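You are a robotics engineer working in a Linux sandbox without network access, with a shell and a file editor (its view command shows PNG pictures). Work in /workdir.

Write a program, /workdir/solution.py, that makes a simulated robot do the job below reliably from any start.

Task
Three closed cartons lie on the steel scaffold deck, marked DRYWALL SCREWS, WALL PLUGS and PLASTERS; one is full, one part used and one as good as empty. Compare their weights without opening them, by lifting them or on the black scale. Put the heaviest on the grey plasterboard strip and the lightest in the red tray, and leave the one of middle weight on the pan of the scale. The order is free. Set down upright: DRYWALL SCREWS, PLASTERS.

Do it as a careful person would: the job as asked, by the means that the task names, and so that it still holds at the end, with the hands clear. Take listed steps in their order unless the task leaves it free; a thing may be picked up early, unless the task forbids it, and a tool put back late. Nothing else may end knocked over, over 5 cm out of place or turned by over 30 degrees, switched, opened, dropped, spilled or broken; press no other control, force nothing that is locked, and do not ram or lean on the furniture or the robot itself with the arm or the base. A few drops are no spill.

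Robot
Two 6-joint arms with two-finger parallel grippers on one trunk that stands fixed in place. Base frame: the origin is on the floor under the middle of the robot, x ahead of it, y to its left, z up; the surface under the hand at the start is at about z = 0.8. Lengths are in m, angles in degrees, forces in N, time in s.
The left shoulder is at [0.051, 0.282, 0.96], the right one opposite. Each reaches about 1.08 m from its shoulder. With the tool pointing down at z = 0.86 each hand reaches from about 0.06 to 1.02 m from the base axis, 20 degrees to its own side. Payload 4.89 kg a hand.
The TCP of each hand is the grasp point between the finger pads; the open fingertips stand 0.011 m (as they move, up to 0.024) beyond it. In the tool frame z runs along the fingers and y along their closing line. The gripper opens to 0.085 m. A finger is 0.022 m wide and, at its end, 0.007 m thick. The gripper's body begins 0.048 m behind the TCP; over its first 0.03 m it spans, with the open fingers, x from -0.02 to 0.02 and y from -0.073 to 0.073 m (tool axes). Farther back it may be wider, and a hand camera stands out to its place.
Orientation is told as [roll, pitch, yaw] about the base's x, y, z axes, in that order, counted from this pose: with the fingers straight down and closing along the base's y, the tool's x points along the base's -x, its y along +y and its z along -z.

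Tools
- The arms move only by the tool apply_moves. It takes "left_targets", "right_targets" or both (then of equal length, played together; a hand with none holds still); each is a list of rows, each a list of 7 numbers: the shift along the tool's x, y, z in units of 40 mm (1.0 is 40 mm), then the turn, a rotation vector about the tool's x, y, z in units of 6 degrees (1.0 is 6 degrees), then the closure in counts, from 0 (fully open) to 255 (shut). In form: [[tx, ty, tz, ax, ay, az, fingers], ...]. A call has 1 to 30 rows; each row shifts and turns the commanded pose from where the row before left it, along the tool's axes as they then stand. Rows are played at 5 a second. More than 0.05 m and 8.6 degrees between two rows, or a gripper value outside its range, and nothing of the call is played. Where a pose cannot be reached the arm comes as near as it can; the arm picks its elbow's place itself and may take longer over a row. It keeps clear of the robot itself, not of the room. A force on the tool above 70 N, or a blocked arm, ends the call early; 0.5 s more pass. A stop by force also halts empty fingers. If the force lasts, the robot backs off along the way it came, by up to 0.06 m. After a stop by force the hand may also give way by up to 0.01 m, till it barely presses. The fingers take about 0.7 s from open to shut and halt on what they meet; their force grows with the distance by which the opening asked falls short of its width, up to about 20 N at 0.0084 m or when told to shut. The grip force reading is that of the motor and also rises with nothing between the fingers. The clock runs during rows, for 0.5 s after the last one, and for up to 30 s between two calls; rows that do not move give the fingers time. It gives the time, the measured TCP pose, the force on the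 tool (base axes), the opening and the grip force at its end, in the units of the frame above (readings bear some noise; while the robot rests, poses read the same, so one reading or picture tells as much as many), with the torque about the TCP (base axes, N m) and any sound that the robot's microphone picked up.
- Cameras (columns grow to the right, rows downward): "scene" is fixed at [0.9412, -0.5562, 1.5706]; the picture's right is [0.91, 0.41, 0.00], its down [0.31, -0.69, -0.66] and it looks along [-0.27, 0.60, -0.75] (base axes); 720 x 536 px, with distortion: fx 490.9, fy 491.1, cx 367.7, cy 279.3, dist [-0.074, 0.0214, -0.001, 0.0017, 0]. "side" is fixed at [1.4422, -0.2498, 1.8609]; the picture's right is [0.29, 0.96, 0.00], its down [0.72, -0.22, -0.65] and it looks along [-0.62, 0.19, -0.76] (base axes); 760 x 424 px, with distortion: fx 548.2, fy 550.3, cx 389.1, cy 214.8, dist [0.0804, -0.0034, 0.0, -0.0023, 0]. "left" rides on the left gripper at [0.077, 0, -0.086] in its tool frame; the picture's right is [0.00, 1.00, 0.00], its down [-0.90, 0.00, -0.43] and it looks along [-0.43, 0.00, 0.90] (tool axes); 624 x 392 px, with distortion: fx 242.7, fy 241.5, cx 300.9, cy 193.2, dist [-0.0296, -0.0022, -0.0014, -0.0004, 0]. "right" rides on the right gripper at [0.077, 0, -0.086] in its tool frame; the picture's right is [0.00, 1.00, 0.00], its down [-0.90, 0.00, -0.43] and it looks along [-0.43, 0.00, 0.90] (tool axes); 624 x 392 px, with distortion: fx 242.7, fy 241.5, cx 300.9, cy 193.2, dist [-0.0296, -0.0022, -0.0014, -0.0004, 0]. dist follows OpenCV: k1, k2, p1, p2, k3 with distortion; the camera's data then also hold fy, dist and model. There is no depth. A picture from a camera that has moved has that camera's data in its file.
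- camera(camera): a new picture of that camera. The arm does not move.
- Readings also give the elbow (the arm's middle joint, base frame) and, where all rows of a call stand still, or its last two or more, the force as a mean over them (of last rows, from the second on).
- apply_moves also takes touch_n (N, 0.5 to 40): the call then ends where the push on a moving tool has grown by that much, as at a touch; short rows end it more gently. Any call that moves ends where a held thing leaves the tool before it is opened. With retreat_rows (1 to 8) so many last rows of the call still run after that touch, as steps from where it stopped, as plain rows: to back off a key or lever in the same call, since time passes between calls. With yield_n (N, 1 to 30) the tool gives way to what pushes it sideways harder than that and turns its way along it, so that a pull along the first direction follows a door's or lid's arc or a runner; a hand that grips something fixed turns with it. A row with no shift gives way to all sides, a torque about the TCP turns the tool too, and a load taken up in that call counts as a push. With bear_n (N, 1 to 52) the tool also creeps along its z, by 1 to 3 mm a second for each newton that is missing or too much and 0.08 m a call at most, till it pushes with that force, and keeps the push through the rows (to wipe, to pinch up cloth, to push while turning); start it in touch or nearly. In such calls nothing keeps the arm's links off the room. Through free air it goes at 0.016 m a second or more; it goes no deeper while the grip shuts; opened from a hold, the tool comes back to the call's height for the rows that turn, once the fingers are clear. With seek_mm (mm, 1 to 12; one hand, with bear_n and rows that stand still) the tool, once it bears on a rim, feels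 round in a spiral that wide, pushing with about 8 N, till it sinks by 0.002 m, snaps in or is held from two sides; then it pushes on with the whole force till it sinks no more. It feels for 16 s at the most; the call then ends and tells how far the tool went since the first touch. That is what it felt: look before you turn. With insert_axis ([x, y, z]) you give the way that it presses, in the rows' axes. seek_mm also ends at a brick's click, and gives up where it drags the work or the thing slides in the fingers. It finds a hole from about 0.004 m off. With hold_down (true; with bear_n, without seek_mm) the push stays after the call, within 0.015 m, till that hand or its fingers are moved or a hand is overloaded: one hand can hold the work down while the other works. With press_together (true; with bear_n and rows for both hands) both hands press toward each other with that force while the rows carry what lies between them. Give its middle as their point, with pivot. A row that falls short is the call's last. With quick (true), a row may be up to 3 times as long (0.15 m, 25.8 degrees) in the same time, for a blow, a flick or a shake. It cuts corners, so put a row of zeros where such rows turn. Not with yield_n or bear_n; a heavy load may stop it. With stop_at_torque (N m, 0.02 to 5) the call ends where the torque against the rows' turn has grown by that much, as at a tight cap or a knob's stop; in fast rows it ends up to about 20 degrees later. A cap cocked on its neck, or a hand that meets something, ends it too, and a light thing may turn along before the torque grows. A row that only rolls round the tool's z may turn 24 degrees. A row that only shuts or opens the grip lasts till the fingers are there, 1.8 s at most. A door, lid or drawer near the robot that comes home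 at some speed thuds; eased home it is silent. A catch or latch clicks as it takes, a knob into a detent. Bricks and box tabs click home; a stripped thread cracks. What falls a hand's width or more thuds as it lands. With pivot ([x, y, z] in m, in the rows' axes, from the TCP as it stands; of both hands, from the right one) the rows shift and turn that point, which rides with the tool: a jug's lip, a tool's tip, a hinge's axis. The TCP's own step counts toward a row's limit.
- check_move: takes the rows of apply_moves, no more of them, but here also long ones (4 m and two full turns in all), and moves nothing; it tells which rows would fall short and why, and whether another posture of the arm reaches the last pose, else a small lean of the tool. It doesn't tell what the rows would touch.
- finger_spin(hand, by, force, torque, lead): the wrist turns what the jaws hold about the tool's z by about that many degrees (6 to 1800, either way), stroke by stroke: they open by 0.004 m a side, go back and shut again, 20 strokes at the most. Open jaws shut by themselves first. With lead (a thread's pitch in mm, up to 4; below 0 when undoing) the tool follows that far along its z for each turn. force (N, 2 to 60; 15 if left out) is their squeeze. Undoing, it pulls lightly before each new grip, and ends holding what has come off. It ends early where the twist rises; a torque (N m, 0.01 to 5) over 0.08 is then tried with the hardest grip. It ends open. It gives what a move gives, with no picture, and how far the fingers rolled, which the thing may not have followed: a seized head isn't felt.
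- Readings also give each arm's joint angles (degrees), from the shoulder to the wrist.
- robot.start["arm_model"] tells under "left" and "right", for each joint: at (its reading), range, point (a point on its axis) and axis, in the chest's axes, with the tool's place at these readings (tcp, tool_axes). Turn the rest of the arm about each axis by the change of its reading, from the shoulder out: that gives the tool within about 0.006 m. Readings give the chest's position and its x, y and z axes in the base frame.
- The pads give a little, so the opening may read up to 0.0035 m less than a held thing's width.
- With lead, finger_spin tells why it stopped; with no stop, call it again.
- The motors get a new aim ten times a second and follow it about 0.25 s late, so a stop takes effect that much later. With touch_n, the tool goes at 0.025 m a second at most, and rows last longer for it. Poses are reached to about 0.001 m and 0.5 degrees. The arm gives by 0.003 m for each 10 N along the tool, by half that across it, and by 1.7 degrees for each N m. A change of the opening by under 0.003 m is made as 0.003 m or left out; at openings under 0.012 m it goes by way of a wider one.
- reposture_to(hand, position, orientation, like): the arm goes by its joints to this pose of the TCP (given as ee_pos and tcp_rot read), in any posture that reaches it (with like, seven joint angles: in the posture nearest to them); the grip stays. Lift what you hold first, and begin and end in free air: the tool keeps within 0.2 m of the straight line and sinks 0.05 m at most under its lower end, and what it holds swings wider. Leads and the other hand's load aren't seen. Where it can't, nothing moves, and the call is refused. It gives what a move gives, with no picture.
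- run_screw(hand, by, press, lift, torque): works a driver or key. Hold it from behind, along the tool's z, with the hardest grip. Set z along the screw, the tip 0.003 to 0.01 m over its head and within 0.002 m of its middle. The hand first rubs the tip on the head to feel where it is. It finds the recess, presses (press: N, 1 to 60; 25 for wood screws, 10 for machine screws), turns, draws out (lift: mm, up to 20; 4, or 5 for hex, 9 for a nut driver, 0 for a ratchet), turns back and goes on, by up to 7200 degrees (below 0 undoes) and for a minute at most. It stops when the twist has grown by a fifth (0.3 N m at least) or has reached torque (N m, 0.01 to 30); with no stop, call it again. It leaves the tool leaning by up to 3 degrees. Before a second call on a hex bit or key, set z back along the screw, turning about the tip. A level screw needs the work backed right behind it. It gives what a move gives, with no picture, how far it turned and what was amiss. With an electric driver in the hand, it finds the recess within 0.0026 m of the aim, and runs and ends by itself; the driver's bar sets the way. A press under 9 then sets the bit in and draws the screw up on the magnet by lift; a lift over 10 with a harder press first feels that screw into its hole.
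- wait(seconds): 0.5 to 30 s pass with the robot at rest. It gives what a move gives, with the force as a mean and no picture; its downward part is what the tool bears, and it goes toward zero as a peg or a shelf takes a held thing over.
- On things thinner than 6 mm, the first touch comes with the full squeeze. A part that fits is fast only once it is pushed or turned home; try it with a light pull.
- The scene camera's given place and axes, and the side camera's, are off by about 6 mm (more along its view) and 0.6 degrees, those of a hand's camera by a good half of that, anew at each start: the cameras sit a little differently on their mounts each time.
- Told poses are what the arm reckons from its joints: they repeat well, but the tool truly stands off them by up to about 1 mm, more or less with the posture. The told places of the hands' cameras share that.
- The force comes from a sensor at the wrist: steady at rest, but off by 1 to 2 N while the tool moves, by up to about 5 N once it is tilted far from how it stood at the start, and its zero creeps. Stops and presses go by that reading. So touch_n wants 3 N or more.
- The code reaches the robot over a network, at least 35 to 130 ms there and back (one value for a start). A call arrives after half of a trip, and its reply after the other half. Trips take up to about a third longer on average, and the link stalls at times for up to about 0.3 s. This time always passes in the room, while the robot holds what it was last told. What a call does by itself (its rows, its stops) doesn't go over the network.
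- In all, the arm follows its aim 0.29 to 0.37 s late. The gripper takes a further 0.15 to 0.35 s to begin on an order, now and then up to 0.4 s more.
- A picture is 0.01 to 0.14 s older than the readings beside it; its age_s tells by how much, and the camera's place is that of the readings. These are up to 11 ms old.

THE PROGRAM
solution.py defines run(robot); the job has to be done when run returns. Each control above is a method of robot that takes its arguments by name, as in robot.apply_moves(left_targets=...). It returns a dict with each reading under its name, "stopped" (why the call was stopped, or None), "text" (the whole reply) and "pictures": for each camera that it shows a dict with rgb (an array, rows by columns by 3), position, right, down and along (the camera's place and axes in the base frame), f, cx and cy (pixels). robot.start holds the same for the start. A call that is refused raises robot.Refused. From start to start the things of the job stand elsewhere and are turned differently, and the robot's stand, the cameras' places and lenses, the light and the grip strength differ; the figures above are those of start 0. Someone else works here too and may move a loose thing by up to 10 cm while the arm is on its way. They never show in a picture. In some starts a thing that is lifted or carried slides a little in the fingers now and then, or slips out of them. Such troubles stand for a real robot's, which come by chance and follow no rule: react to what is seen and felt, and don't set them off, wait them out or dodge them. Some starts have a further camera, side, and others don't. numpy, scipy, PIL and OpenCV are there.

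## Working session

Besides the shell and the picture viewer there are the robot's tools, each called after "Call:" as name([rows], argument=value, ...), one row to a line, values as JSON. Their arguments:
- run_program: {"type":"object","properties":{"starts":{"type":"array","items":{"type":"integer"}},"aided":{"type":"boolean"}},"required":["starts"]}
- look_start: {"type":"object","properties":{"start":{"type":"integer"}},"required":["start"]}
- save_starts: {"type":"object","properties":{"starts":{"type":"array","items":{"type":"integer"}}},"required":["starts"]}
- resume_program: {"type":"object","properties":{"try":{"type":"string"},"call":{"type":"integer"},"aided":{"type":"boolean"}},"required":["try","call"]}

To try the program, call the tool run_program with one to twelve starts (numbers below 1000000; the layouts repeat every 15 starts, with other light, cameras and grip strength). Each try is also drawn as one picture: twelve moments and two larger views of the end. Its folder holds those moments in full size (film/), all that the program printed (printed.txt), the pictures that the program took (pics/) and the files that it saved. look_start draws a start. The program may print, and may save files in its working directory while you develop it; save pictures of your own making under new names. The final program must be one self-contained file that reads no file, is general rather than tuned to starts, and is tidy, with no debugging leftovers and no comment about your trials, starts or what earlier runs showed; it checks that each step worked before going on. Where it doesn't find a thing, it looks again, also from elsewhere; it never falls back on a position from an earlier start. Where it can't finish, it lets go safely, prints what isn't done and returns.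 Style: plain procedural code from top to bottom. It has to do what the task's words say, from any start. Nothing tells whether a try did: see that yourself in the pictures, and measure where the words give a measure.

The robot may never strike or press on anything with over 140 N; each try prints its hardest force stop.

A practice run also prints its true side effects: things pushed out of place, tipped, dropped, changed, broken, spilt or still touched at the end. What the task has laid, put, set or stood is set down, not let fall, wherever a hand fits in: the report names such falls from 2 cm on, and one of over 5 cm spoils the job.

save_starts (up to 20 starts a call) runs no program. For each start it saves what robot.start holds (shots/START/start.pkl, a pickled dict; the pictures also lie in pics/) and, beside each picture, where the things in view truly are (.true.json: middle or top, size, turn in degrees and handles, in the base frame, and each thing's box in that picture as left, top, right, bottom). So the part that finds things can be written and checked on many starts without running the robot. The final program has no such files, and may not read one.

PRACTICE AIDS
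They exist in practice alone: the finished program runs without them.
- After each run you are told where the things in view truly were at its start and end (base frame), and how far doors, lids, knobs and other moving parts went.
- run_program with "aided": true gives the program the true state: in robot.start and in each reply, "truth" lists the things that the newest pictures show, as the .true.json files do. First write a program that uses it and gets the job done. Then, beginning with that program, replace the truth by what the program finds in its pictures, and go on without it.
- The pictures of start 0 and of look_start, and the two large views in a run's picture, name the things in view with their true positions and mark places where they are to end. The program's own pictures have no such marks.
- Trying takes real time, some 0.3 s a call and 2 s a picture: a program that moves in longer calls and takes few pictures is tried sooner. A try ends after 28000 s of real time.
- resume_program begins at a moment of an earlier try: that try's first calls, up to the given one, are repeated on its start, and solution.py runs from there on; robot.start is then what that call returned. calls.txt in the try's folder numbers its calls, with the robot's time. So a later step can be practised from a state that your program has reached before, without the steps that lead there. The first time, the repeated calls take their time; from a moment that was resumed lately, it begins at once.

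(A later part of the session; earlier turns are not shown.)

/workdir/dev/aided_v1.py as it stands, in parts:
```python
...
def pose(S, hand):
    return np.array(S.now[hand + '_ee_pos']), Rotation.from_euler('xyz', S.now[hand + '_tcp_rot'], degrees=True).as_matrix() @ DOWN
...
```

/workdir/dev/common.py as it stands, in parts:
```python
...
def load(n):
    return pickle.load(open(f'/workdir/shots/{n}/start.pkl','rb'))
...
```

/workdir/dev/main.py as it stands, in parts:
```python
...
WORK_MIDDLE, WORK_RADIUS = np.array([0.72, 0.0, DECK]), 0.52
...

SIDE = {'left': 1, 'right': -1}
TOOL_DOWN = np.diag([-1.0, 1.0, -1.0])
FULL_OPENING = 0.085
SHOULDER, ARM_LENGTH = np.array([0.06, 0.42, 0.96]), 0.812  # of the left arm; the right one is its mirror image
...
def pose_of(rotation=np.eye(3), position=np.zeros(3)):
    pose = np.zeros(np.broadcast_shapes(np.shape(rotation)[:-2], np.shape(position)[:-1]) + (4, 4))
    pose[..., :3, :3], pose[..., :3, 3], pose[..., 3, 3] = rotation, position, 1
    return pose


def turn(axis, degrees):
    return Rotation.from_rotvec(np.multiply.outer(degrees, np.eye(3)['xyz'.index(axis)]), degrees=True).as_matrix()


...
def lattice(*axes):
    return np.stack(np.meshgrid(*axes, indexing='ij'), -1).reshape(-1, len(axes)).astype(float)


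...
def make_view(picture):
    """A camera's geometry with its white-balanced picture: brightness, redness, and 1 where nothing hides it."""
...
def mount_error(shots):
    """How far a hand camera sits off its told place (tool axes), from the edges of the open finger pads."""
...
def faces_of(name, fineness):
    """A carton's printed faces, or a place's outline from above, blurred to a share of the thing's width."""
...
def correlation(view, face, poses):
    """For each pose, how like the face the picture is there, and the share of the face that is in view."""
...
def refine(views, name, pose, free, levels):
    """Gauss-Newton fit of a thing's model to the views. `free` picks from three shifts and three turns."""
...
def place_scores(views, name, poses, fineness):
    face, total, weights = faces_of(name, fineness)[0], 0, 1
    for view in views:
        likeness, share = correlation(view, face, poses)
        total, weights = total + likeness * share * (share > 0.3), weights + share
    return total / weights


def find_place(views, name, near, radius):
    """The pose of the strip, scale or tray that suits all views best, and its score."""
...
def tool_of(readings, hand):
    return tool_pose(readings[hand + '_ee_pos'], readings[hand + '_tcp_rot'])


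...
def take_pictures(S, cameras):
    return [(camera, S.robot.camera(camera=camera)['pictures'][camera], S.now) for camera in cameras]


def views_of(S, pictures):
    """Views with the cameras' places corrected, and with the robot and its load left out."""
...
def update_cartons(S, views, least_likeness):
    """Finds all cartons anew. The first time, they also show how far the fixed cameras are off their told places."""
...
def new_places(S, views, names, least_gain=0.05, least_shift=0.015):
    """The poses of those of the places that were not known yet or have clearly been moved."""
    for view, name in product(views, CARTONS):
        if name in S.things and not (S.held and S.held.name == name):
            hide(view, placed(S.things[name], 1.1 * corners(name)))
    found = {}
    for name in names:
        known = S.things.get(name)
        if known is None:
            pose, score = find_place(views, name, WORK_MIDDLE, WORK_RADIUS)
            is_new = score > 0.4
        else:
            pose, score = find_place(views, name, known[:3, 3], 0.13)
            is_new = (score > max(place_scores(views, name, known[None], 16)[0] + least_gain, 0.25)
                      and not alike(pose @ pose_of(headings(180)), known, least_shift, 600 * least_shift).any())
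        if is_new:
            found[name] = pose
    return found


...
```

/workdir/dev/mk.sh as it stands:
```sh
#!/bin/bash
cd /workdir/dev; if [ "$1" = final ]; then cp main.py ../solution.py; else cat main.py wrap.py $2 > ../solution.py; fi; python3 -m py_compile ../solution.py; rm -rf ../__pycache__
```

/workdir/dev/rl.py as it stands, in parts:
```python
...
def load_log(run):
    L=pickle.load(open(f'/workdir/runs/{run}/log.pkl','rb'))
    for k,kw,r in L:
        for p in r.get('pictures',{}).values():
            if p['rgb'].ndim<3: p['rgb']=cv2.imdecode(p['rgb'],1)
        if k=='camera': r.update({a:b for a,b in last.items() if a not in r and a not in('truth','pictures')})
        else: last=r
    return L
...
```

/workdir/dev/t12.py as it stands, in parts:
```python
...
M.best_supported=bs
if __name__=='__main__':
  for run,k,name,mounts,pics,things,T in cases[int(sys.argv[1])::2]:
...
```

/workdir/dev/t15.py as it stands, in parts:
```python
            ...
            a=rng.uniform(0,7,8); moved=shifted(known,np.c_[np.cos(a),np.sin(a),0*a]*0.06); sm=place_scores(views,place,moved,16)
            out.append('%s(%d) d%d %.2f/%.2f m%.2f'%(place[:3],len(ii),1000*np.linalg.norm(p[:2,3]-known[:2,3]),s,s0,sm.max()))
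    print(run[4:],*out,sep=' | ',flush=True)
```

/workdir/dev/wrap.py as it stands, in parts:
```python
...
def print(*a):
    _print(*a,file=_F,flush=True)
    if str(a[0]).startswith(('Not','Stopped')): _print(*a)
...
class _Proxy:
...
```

View /workdir/runs/020_start142/film.png

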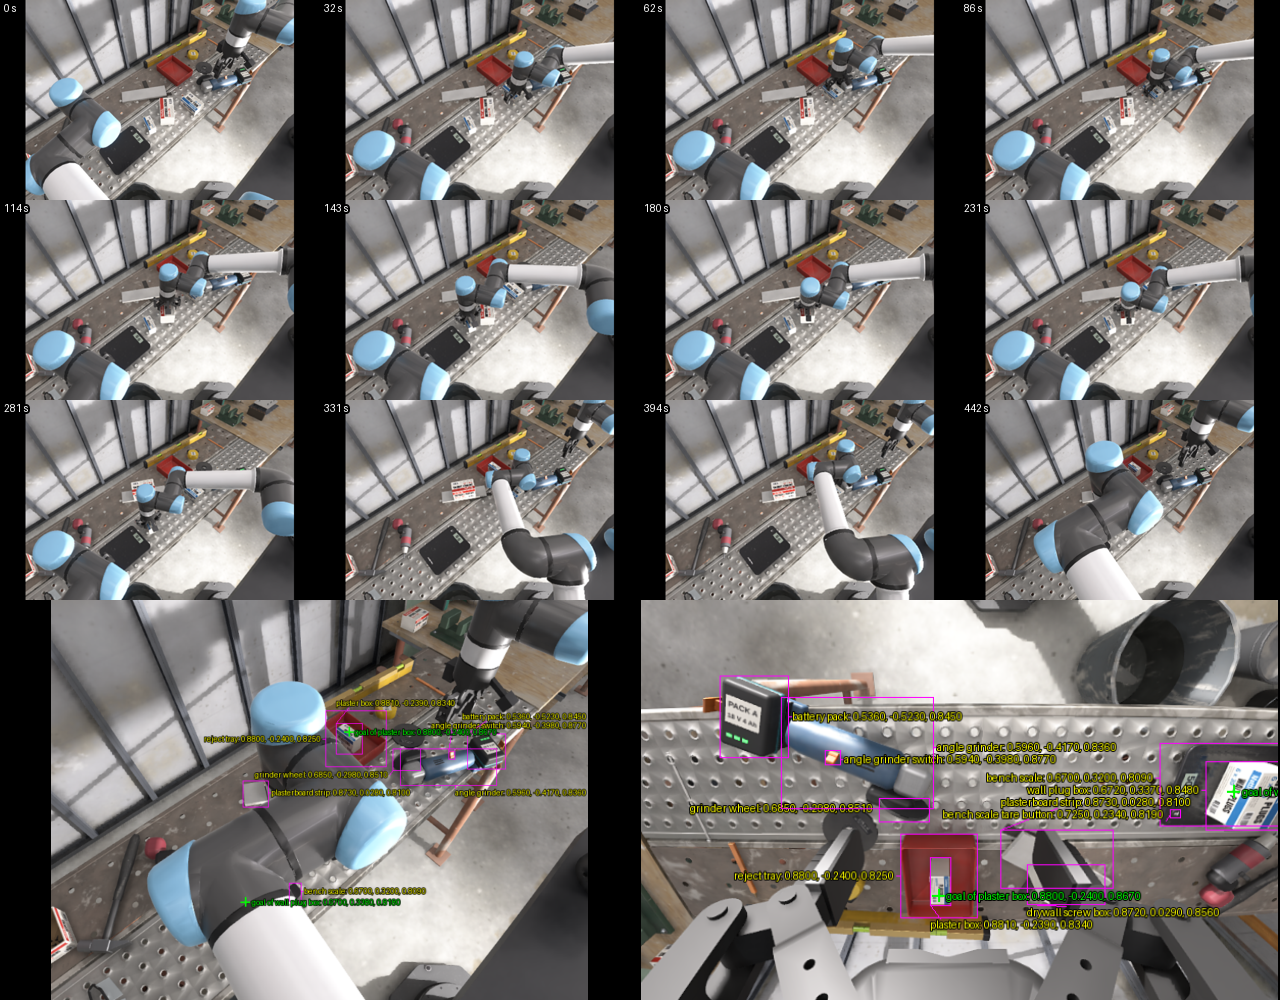

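```bash
cd /workdir/runs; ls 020_start142 020_start142/film; ls 020_start142/pics | wc -l; for s in 142 143 144; do echo == $s; ls 020_start$s/pics | grep png | sed 's/.png//' | tr '\n' ' '; echo; done; head -c 900 020_start142/pics/$(ls 020_start142/pics | grep json | sed -n 10p); cat ../dev/mont.py
```

```text
020_start142:
calls.txt
film
film.png
pics
printed.txt
solution.py

020_start142/film:
00_0s.png
01_32s.png
02_62s.png
03_86s.png
04_114s.png
05_143s.png
06_180s.png
07_231s.png
08_281s.png
09_331s.png
10_394s.png
11_442s.png
140
== 142
000_left 000_right 000_scene 000_side 002_right 004_left 007_right 009_left 010_scene 011_side 015_right 018_right 021_right 024_left 026_right 028_left 029_scene 030_side 034_right 037_right 056_right 060_right 062_right 081_right 084_right 087_right 104_right 107_right 109_right 127_right 130_left 132_right 134_left 135_scene 136_side 140_right 142_right 157_scene 158_side 159_right 165_right 169_right 171_right 187_scene 188_side 189_right 194_right 199_left 201_left 217_left 219_left 222_left 229_left 231_right 234_left 236_right 237_scene 238_side 241_left 243_left 260_scene 261_side 262_left 268_left 270_left 272_right 274_left 276_right 277_scene 278_side 
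== 143
000_left 000_right 000_scene 000_side 002_right 005_left 007_right 009_left 010_scene 011_side 015_right 018_right 037_right 041_right 043_right 062_right 066_right 069_right 086_right 089_right 091_right 108_right 110_right 112_right 128_right 131_right 133_right 148_scene 149_side 150_right 155_right 159_right 161_right 177_scene 178_side 179_right 184_right 189_left 191_left 206_scene 207_side 208_left 213_left 216_left 219_right 221_left 223_right 224_scene 225_side 
== 144
000_left 000_right 000_scene 000_side 002_right 005_left 007_right 010_left 011_scene 012_side 016_right 019_right 038_right 042_right 045_right 064_right 069_left 072_left 089_left 093_left 095_left 111_scene 112_side 113_left 119_left 122_left 124_left 143_left 146_right 148_left 150_right 151_scene 152_side 156_left 158_left 173_scene 174_side 175_left 180_left 184_left 186_left 200_scene 201_side 202_left 204_scene 205_side 206_left 208_scene 209_side 210_left 216_left 220_left 222_left 239_left 244_right 246_right 261_scene 262_side 263_right 268_right 270_right 272_left 274_right 276_left 277_scene 278_side 
{"position": [0.7263, -0.4484, 1.6705], "right": [0.9979, 0.0649, 0.0], "down": [0.0559, -0.8589, -0.509], "along": [-0.033, 0.508, -0.8607], "f": 412.6, "cx": 389.1, "cy": 214.8, "fy": 414.2, "dist": [0.0804, -0.0034, 0.0, -0.0023, 0], "model": "radial", "age_s": 0.1}import sys,cv2,glob,json,numpy as np
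run=sys.argv[1]; lo,hi=int(sys.argv[2]),int(sys.argv[3]); cams=sys.argv[4].split(',') if len(sys.argv)>4 else None; step=int(sys.argv[5]) if len(sys.argv)>5 else 1
fs=sorted(glob.glob(f'../runs/{run}/pics/*.png'),key=lambda f:int(f.split('/')[-1].split('_')[0])); tiles=[]
for f in fs:
    n,c=f.split('/')[-1][:-4].split('_')
    if lo<=int(n)<=hi and (not cams or c in cams):
        im=cv2.resize(cv2.imread(f),(480,310),interpolation=cv2.INTER_AREA); p=json.load(open(f[:-4]+'.json'))
        cv2.putText(im,f'{n} {c} '+(str(np.round(p['position'],2)) if c in('left','right') else ''),(4,16),0,.5,(0,255,255),1); tiles.append(im)
tiles=tiles[::step][:12]
while len(tiles)%3: tiles.append(0*tiles[0])
cv2.imwrite('a.jpg',np.vstack([np.hstack(tiles[k:k+3]) for k in range(0,len(tiles),3)]))
```

```bash
cd /workdir/dev; cat > m2.py <<'E'
import sys,cv2,numpy as np,json
tiles=[]
for a in sys.argv[1:]:
    run,n=a.split(':'); f=f'../runs/{run}/pics/{n}.png'
    im=cv2.resize(cv2.imread(f),(440,280),interpolation=cv2.INTER_AREA); cv2.putText(im,run[-3:]+' '+n,(4,16),0,.55,(0,255,255),2); tiles.append(im)
while len(tiles)%3: tiles.append(0*tiles[0])
cv2.imwrite('a.jpg',np.vstack([np.hstack(tiles[k:k+3]) for k in range(0,len(tiles),3)]))
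E
r=020_start142; q=020_start144; python3 m2.py $r:011_side $r:030_side $r:136_side $r:222_left $r:238_side $r:241_left $q:124_left $q:152_side $q:200_scene $q:201_side $q:202_left $q:206_left; sed -n '108,116p;186,204p' ../runs/$r/calls.txt | tr '\n' ';'; echo; sed -n '110,128p' ../runs/$q/calls.txt | tr '\n' ';'; echo; sed -n '76,100p' ../runs/020_start143/calls.txt | tr '\n' ';'
```

```text
108 193.3 s apply_moves;109 193.4 s camera;110 195.7 s apply_moves;111 195.8 s camera;112 195.8 s camera;113 195.9 s camera;114 218.3 s apply_moves;115 221.2 s apply_moves;116 221.2 s camera;186 345.7 s camera;187 347.7 s apply_moves;188 347.8 s camera;189 350.4 s apply_moves;190 350.4 s camera;191 352.3 s apply_moves;192 357.4 s apply_moves;193 358.3 s apply_moves;194 360.4 s apply_moves;195 361.8 s apply_moves;196 365.3 s apply_moves;197 365.4 s camera;198 368.2 s apply_moves;199 368.3 s camera;200 370.6 s apply_moves;201 370.6 s camera;202 372.9 s apply_moves;203 372.9 s camera;204 373.0 s camera;
110 212.8 s wait;111 215.0 s apply_moves;112 218.5 s apply_moves;113 219.9 s apply_moves;114 222.1 s apply_moves;115 225.9 s apply_moves;116 226.0 s camera;117 229.0 s apply_moves;118 229.1 s camera;119 231.6 s apply_moves;120 231.7 s camera;121 234.2 s apply_moves;122 234.3 s camera;123 234.4 s camera;124 234.6 s camera;125 251.1 s apply_moves;126 254.9 s apply_moves;127 255.0 s camera;128 257.8 s apply_moves;
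76 140.7 s wait;77 142.2 s apply_moves;78 144.0 s apply_moves;79 145.6 s wait;80 148.2 s apply_moves;81 149.7 s apply_moves;82 151.0 s wait;83 152.2 s apply_moves;84 153.5 s apply_moves;85 154.9 s apply_moves;86 157.1 s apply_moves;87 157.1 s camera;88 159.1 s apply_moves;89 159.1 s camera;90 161.9 s apply_moves;91 162.0 s camera;92 163.9 s apply_moves;93 168.7 s apply_moves;94 170.1 s wait;95 171.6 s apply_moves;96 173.4 s apply_moves;97 174.8 s wait;98 177.5 s apply_moves;99 179.2 s apply_moves;100 180.6 s wait;
```

View /workdir/dev/a.jpg

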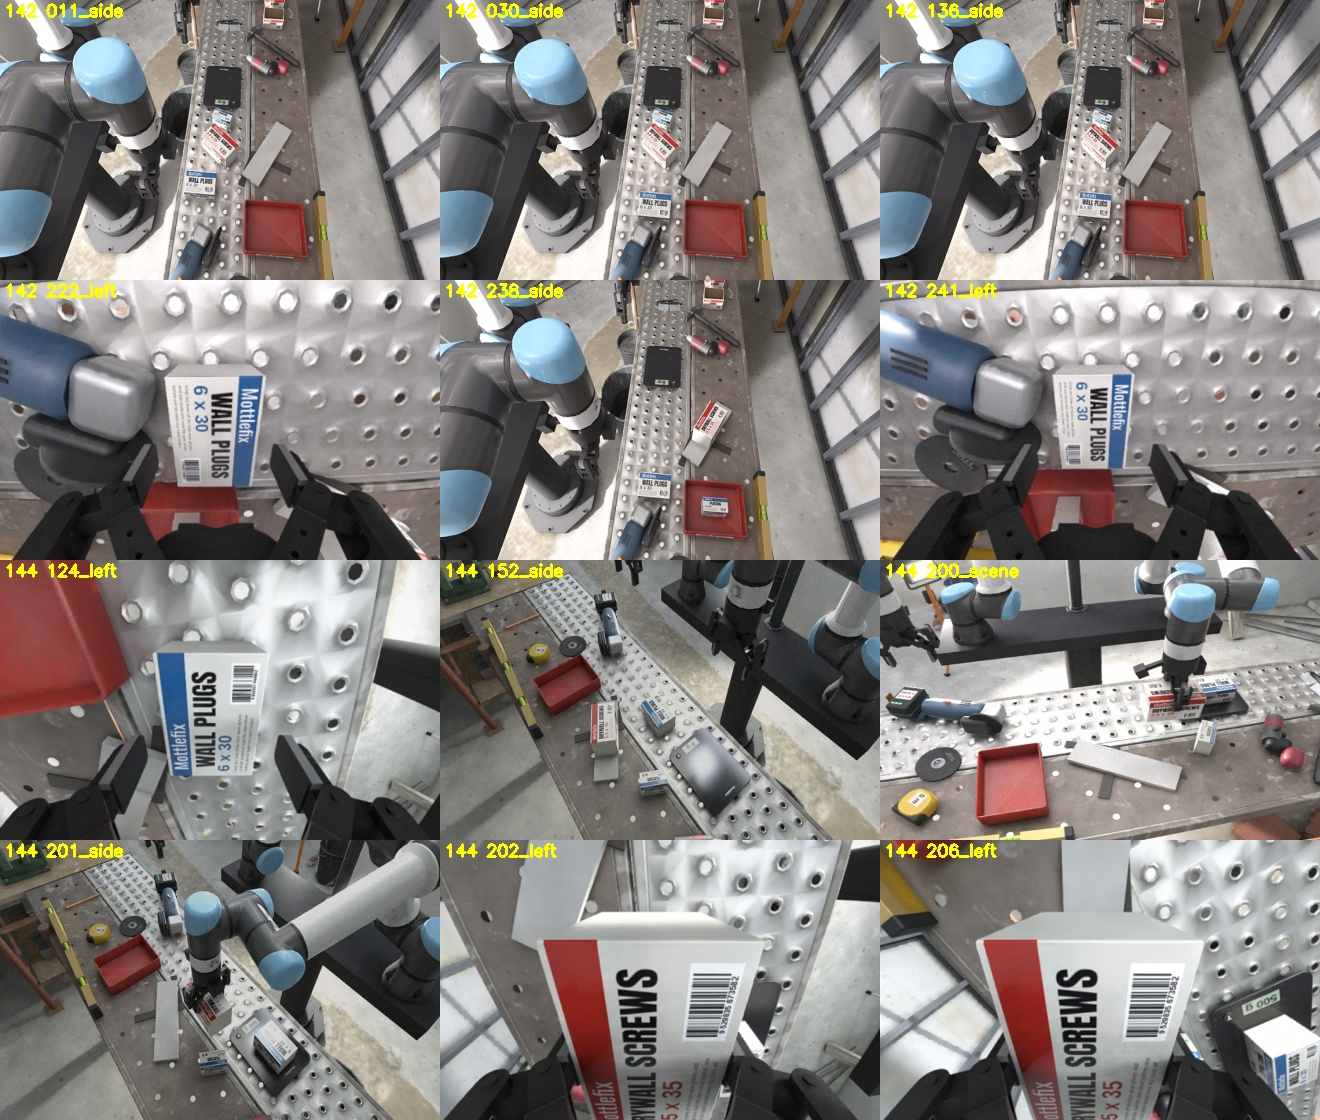

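```bash
cd /workdir/dev; cat > t21.py <<'E'
"""place scores in a survey of an unaided run; arm readings borrowed from a logged survey at the same stations"""
from rl import *
import json
L=load_log('019_start129'); ref=[(L[i][1]['camera'],L[i][2]) for i in range(1,12) if L[i][0]=='camera']
def pic(run,n):
    p=json.load(open(f'../runs/{run}/pics/{n}.json')); p['rgb']=cv2.imread(f'../runs/{run}/pics/{n}.png')[...,::-1]; c=n.split('_')[1]
    if c in SIDE: r=min([r for k,r in ref if k==c],key=lambda r:np.linalg.norm(np.subtract(r['pictures'][c]['position'],p['position'])))
    else: r=ref[-1][1]
    return (c,p,r)
if __name__=='__main__':
    run='020_start144'
    S=SimpleNamespace(things={},weights={},mounts={},held=None,unsettled=set())
    first=[pic(run,n) for n in '002_right 005_left 007_right 010_left 011_scene 012_side'.split()]
    for h in SIDE: S.mounts[h]=mount_error([(make_view(p),tool_of(r,h)) for c,p,r in first if c==h])
    for names in (None,'143_left 146_right 148_left 150_right 151_scene 152_side','270_right 272_left 274_right 276_left 277_scene 278_side'):
        pics=first if names is None else [pic(run,n) for n in names.split()]
        update_cartons(S,views_of(S,pics),.78); views=views_of(S,pics); found=new_places(S,views,PLACES)
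        for n in PLACES:
            known=S.things.get(n); pose,score=find_place(views,n,*((WORK_MIDDLE,WORK_RADIUS) if known is None else (known[:3,3],.13)))
            print(n,'best',pose[:2,3],'%.2f'%score,'known','' if known is None else '%.2f'%place_scores(views,n,known[None],16)[0],'NEW' if n in found else '',
              [('%.2f/%.2f'%tuple(x[0] for x in correlation(v,faces_of(n,16)[0],(pose if known is None else known)[None]))) for v in views])
        if names is None: S.things.update(found)
E
python3 t21.py
```

```text
plasterboard strip best [ 0.82  -0.022] 0.74 known  NEW ['0.90/0.99', '0.92/0.99', '0.93/0.34', '0.92/0.66', '0.80/0.99', '0.88/0.98']
scale best [0.619 0.27 ] 0.62 known  NEW ['0.90/0.32', '0.82/0.52', '0.91/0.95', '0.95/0.99', '0.82/0.97', '0.24/1.00']
red tray best [ 0.831 -0.29 ] 0.78 known  NEW ['0.95/0.98', '0.92/0.50', '0.95/0.95', '0.91/0.84', '0.94/0.97', '0.90/1.00']
plasterboard strip best [0.735 0.132] 0.44 known 0.39 NEW ['0.63/0.42', '0.71/0.31', '0.85/0.48', '0.89/0.27', '0.57/0.49', '0.32/0.37']
scale best [0.619 0.27 ] 0.62 known 0.62  ['0.82/0.52', '0.90/0.31', '0.95/0.99', '0.92/0.96', '0.82/0.97', '0.24/1.00']
red tray best [ 0.83 -0.29] 0.79 known 0.79  ['0.91/0.48', '0.95/0.98', '0.93/0.93', '0.95/0.98', '0.94/1.00', '0.91/1.00']
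plasterboard strip best [ 0.816 -0.017] 0.45 known 0.45  ['0.74/0.32', '0.59/0.43', '0.89/0.32', '0.80/0.47', '0.56/0.51', '0.28/0.37']
scale best [0.62  0.271] 0.54 known 0.54  ['0.86/0.26', '0.76/0.39', '0.87/0.57', '0.91/0.64', '0.79/0.54', '0.58/0.65']
red tray best [ 0.831 -0.29 ] 0.76 known 0.76  ['0.95/0.84', '0.92/0.44', '0.95/0.82', '0.92/0.71', '0.94/0.87', '0.90/0.82']
```

```bash
cd /workdir/dev; cat > t22.py <<'E'
from t21 import *
import glob,os,sys
runs=sorted(os.path.basename(d) for d in glob.glob('../runs/0[12][0369]_start*') if os.path.isdir(d+'/pics') and not d.endswith(('013_start111','013_start114','013_start118')))
for run in runs[int(sys.argv[1])::2]:
    ns=sorted((os.path.basename(f)[:-4] for f in glob.glob(f'../runs/{run}/pics/*.png')),key=lambda n:int(n.split('_')[0])); ns=[n for n in ns if not n.startswith('000')]
    k=6 if any('side' in n for n in ns) else 5
    S=SimpleNamespace(things={},weights={},mounts={},held=None,unsettled=set())
    first=[pic(run,n) for n in ns[:k]]; last=[pic(run,n) for n in ns[-k:]]
    for h in SIDE: S.mounts[h]=mount_error([(make_view(p),tool_of(r,h)) for c,p,r in first if c==h])
    out=run[4:]+' %d'%k; sc={}
    for pics in (first,last):
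        update_cartons(S,views_of(S,pics),.78); views=views_of(S,pics); new_places(S,views,[]); out+=' |'
        for n in PLACES:
            if pics is first: S.things[n],sc[n]=find_place(views,n,WORK_MIDDLE,WORK_RADIUS)
            known=S.things[n]; s=place_scores(views,n,known[None],16)[0]
            ax=np.arange(-.5,.5,.02) if pics is first else np.arange(-.13,.13,.02)
            mid=lattice(ax[np.abs(ax)<.34],ax,[known[2,3]])+(*(WORK_MIDDLE if pics is first else known[:3,3])[:2],0)
            mid=mid[np.linalg.norm(mid-known[:3,3],axis=1)>.09]
            poses=pose_of(turn('z',np.arange(0,180,15))[:,None],mid).reshape(-1,4,4)
            g=poses[np.argsort(-place_scores(views,n,poses,6))[:12:3]]
            f=[refine(views,n,p,(0,1,5),(8,16)) for p in g]; f=[p for p in f if np.linalg.norm(p[:3,3]-known[:3,3])>.06]
            out+=' %.2f/%.2f'%(s,place_scores(views,n,np.array(f),16).max() if f else 0)
    print(out,flush=True)
E
export OMP_NUM_THREADS=1 OPENBLAS_NUM_THREADS=1; (python3 t22.py 0 > o0.txt 2>&1 &  python3 t22.py 1 > o1.txt 2>&1; wait); sort o0.txt o1.txt
```

```text
Still running in the background as job /tmp/bash_jobs.1000/39f20b61d223 (pid 6992).
```

```bash
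cd /workdir/dev; sort o0.txt o1.txt | sed 's/start//' | cut -c1-100
```

```text
105 6 | 0.75/0.35 0.69/0.39 0.78/0.26 | 0.42/0.27 0.61/0.00 0.76/0.00
106 6 | 0.72/0.42 0.65/0.35 0.79/0.35 | 0.32/0.29 0.57/0.00 0.77/0.00
107 6 | 0.73/0.36 0.70/0.37 0.79/0.34 | 0.46/0.26 0.60/0.00 0.77/0.00
108 6 | 0.73/0.44 0.63/0.42 0.78/0.32 | 0.37/0.27 0.56/0.00 0.75/0.00
109 6 | 0.73/0.40 0.70/0.38 0.75/0.26 | 0.43/0.26 0.62/0.00 0.71/0.00
110 6 | 0.73/0.42 0.66/0.42 0.79/0.32 | 0.40/0.27 0.55/0.00 0.76/0.00
111 6 | 0.71/0.47 0.69/0.37 0.76/0.26 | 0.40/0.25 0.57/0.00 0.72/0.00
112 6 | 0.72/0.46 0.70/0.42 0.76/0.30 | 0.41/0.29 0.58/0.00 0.73/0.00
113 6 | 0.72/0.41 0.62/0.37 0.79/0.21 | 0.43/0.22 0.47/0.00 0.62/0.00
113 6 | 0.72/0.42 0.62/0.37 0.79/0.21 | 0.42/0.24 0.47/0.00 0.76/0.00
114 6 | 0.74/0.39 0.69/0.40 0.78/0.26 | 0.43/0.29 0.58/0.00 0.76/0.00
115 6 | 0.71/0.39 0.64/0.41 0.76/0.33 | 0.27/0.27 0.58/0.00 0.67/0.00
116 6 | 0.74/0.45 0.63/0.37 0.79/0.29 | 0.49/0.29 0.53/0.00 0.76/0.00
117 6 | 0.74/0.37 0.69/0.40 0.69/0.32 | 0.43/0.26 0.62/0.00 0.65/0.00
118 6 | 0.76/0.43 0.74/0.41 0.78/0.24 | 0.46/0.28 0.65/0.00 0.75/0.00
119 6 | 0.71/0.42 0.71/0.41 0.79/0.37 | 0.40/0.29 0.61/0.00 0.76/0.00
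120 6 | 0.72/0.33 0.72/0.40 0.77/0.33 | 0.41/0.28 0.60/0.00 0.75/0.00
121 6 | 0.71/0.41 0.63/0.31 0.79/0.32 | 0.30/0.28 0.56/0.00 0.77/0.00
122 6 | 0.75/0.32 0.67/0.41 0.80/0.33 | 0.44/0.24 0.59/0.00 0.78/0.00
123 6 | 0.70/0.40 0.69/0.36 0.79/0.23 | 0.46/0.22 0.55/0.00 0.77/0.00
124 6 | 0.75/0.40 0.72/0.36 0.76/0.26 | 0.43/0.27 0.65/0.00 0.73/0.00
125 6 | 0.71/0.35 0.60/0.42 0.77/0.33 | 0.36/0.26 0.53/0.00 0.75/0.00
126 6 | 0.73/0.47 0.71/0.36 0.75/0.28 | 0.41/0.28 0.60/0.00 0.72/0.00
127 6 | 0.70/0.46 0.65/0.42 0.78/0.30 | 0.32/0.28 0.58/0.00 0.75/0.00
128 6 | 0.70/0.33 0.68/0.38 0.79/0.34 | 0.47/0.27 0.50/0.00 0.76/0.00
129 6 | 0.75/0.36 0.65/0.36 0.77/0.24 | 0.40/0.27 0.55/0.00 0.75/0.00
130 6 | 0.69/0.39 0.66/0.39 0.77/0.24 | 0.27/0.29 0.62/0.00 0.69/0.00
131 6 | 0.72/0.46 0.70/0.37 0.79/0.35 | 0.33/0.30 0.58/0.00 0.77/0.00
132 6 | 0.73/0.37 0.64/0.37 0.68/0.28 | 0.41/0.28 0.64/0.00 0.64/0.00
133 6 | 0.73/0.41 0.73/0.37 0.79/0.24 | 0.44/0.26 0.62/0.00 0.76/0.00
134 6 | 0.73/0.42 0.72/0.41 0.78/0.32 | 0.41/0.28 0.64/0.00 0.75/0.00
135 6 | 0.71/0.40 0.72/0.36 0.75/0.36 | 0.42/0.26 0.63/0.00 0.73/0.00
136 6 | 0.74/0.41 0.73/0.33 0.78/0.22 | 0.34/0.27 0.63/0.00 0.77/0.00
137 6 | 0.74/0.37 0.69/0.39 0.80/0.34 | 0.45/0.24 0.53/0.00 0.78/0.00
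138 6 | 0.70/0.42 0.71/0.43 0.80/0.31 | 0.43/0.28 0.58/0.00 0.77/0.00
139 6 | 0.71/0.40 0.73/0.38 0.76/0.29 | 0.40/0.27 0.65/0.00 0.72/0.00
140 6 | 0.70/0.30 0.58/0.43 0.80/0.34 | 0.42/0.28 0.54/0.00 0.78/0.00
141 6 | 0.74/0.51 0.72/0.38 0.74/0.26 | 0.41/0.27 0.65/0.00 0.71/0.00
142 6 | 0.68/0.47 0.70/0.42 0.77/0.23 | 0.41/0.28 0.55/0.00 0.74/0.00
143 6 | 0.69/0.42 0.68/0.37 0.79/0.34 | 0.43/0.25 0.50/0.00 0.76/0.00
144 6 | 0.74/0.43 0.62/0.37 0.78/0.25 | 0.45/0.30 0.54/0.00 0.76/0.00
145 6 | 0.72/0.42 0.68/0.41 0.76/0.23 | 0.29/0.30 0.62/0.00 0.67/0.00
146 6 | 0.72/0.44 0.70/0.40 0.79/0.25 | 0.39/0.29 0.55/0.00 0.76/0.00
```

```bash
cd /workdir; echo "shots without side:"; for d in shots/*; do ls $d/pics | grep -q side || echo -n "$d "; done; echo; ls shots | wc -l; echo "runs without side:"; for d in runs/*; do [ -d $d/pics ] && { ls $d/pics | grep -q side || echo -n "$d "; }; done; echo; grep -n "new_places" dev/main.py
```

```text
shots without side:

20
runs without side:
runs/017_start111 
710:def new_places(S, views, names, least_gain=0.05, least_shift=0.015):
744:        S.things.update(new_places(S, views_of(S, pictures), PLACES))
1026:        if not new_places(S, views_of(S, take_pictures(S, cameras)), [job.place], 0.1, 0.035):
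1030:        S.things.update(new_places(S, views_of(S, take_pictures(S, cameras)), [job.place]))
```

```bash
cd /workdir/dev; python3 - <<'E'
s=open('main.py').read()
def rep(a,b):
    global s
    assert s.count(a)==1,(s.count(a),a)
    s=s.replace(a,b)
rep("def new_places(S, views, names, least_gain=0.05, least_shift=0.015):","def new_places(S, views, names, least_score, least_gain=0.05, least_shift=0.015):")
rep("            is_new = score > 0.4\n","            is_new = score > least_score\n")
rep("[0] + least_gain, 0.25)\n","[0] + least_gain, least_score)\n")
rep("new_places(S, views_of(S, pictures), PLACES))","new_places(S, views_of(S, pictures), PLACES, CLEAR_MATCH))")
rep("[job.place], 0.1, 0.035):","[job.place], FAINT_MATCH, 0.1, 0.035):")
rep("take_pictures(S, cameras)), [job.place]))","take_pictures(S, cameras)), [job.place], FAINT_MATCH))")
rep("""
SIDE = {'left': 1, 'right': -1}
""","""CLEAR_MATCH, FAINT_MATCH = 0.54, 0.25  # scores of a place in plain view, and of one that the arm half hides

SIDE = {'left': 1, 'right': -1}
""")
open('main.py','w').write(s)
E
sed -n 26,36p main.py; sed -i 's/new_places(S,views,PLACES)/new_places(S,views,PLACES,CLEAR_MATCH)/' t21.py; python3 t21.py | cut -c1-70
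cat > noside.py <<'E'

# ---- practice only: behave as if there were no side camera
_init=_Proxy.__init__
def _noside(s,robot):
    _init(s,robot); s.start=dict(s.start); s.start['pictures']={k:v for k,v in s.start['pictures'].items() if k!='side'}
_Proxy.__init__=_noside
E
./mk.sh dev noside.py; awk 'length>120{print FILENAME": "FNR}' main.py
```

```text
# Colours are (brightness, redness). A carton's print: its ink and the lengths of its three lines of text.
PAPER, BLACK, GREY, RED, BLUE = (1.0, 0.0), (0.15, 0.0), (0.55, 0.0), (0.45, 0.55), (0.45, -0.45)
PRINT = {SCREWS: (RED, 0.64, 1.68, 0.69), PLUGS: (BLUE, 0.64, 1.15, 0.53), PLASTERS: (BLUE, 0.58, 0.92, 0.55)}
# The printed faces (the top and both long sides), each as its rightward, upward and outward direction.
FACES = np.array([[(1, 0, 0), (0, 1, 0), (0, 0, 1)], [(1, 0, 0), (0, 0, 1), (0, -1, 0)],
                  [(-1, 0, 0), (0, 0, 1), (0, 1, 0)]], float)
CLEAR_MATCH, FAINT_MATCH = 0.54, 0.25  # scores of a place in plain view, and of one that the arm half hides

SIDE = {'left': 1, 'right': -1}
TOOL_DOWN = np.diag([-1.0, 1.0, -1.0])
plasterboard strip best [ 0.82  -0.022] 0.74 known  NEW ['0.90/0.99', 
scale best [0.619 0.27 ] 0.62 known  NEW ['0.90/0.32', '0.82/0.52', '0
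red tray best [ 0.831 -0.29 ] 0.78 known  NEW ['0.95/0.98', '0.92/0.50
plasterboard strip best [0.735 0.132] 0.44 known 0.39  ['0.63/0.42', '
scale best [0.619 0.27 ] 0.62 known 0.62  ['0.82/0.52', '0.90/0.31', '
red tray best [ 0.83 -0.29] 0.79 known 0.79  ['0.91/0.48', '0.95/0.98'
plasterboard strip best [ 0.816 -0.017] 0.45 known 0.45  ['0.74/0.32',
scale best [0.62  0.271] 0.54 known 0.54  ['0.86/0.26', '0.76/0.39', '
red tray best [ 0.831 -0.29 ] 0.76 known 0.76  ['0.95/0.84', '0.92/0.4
```

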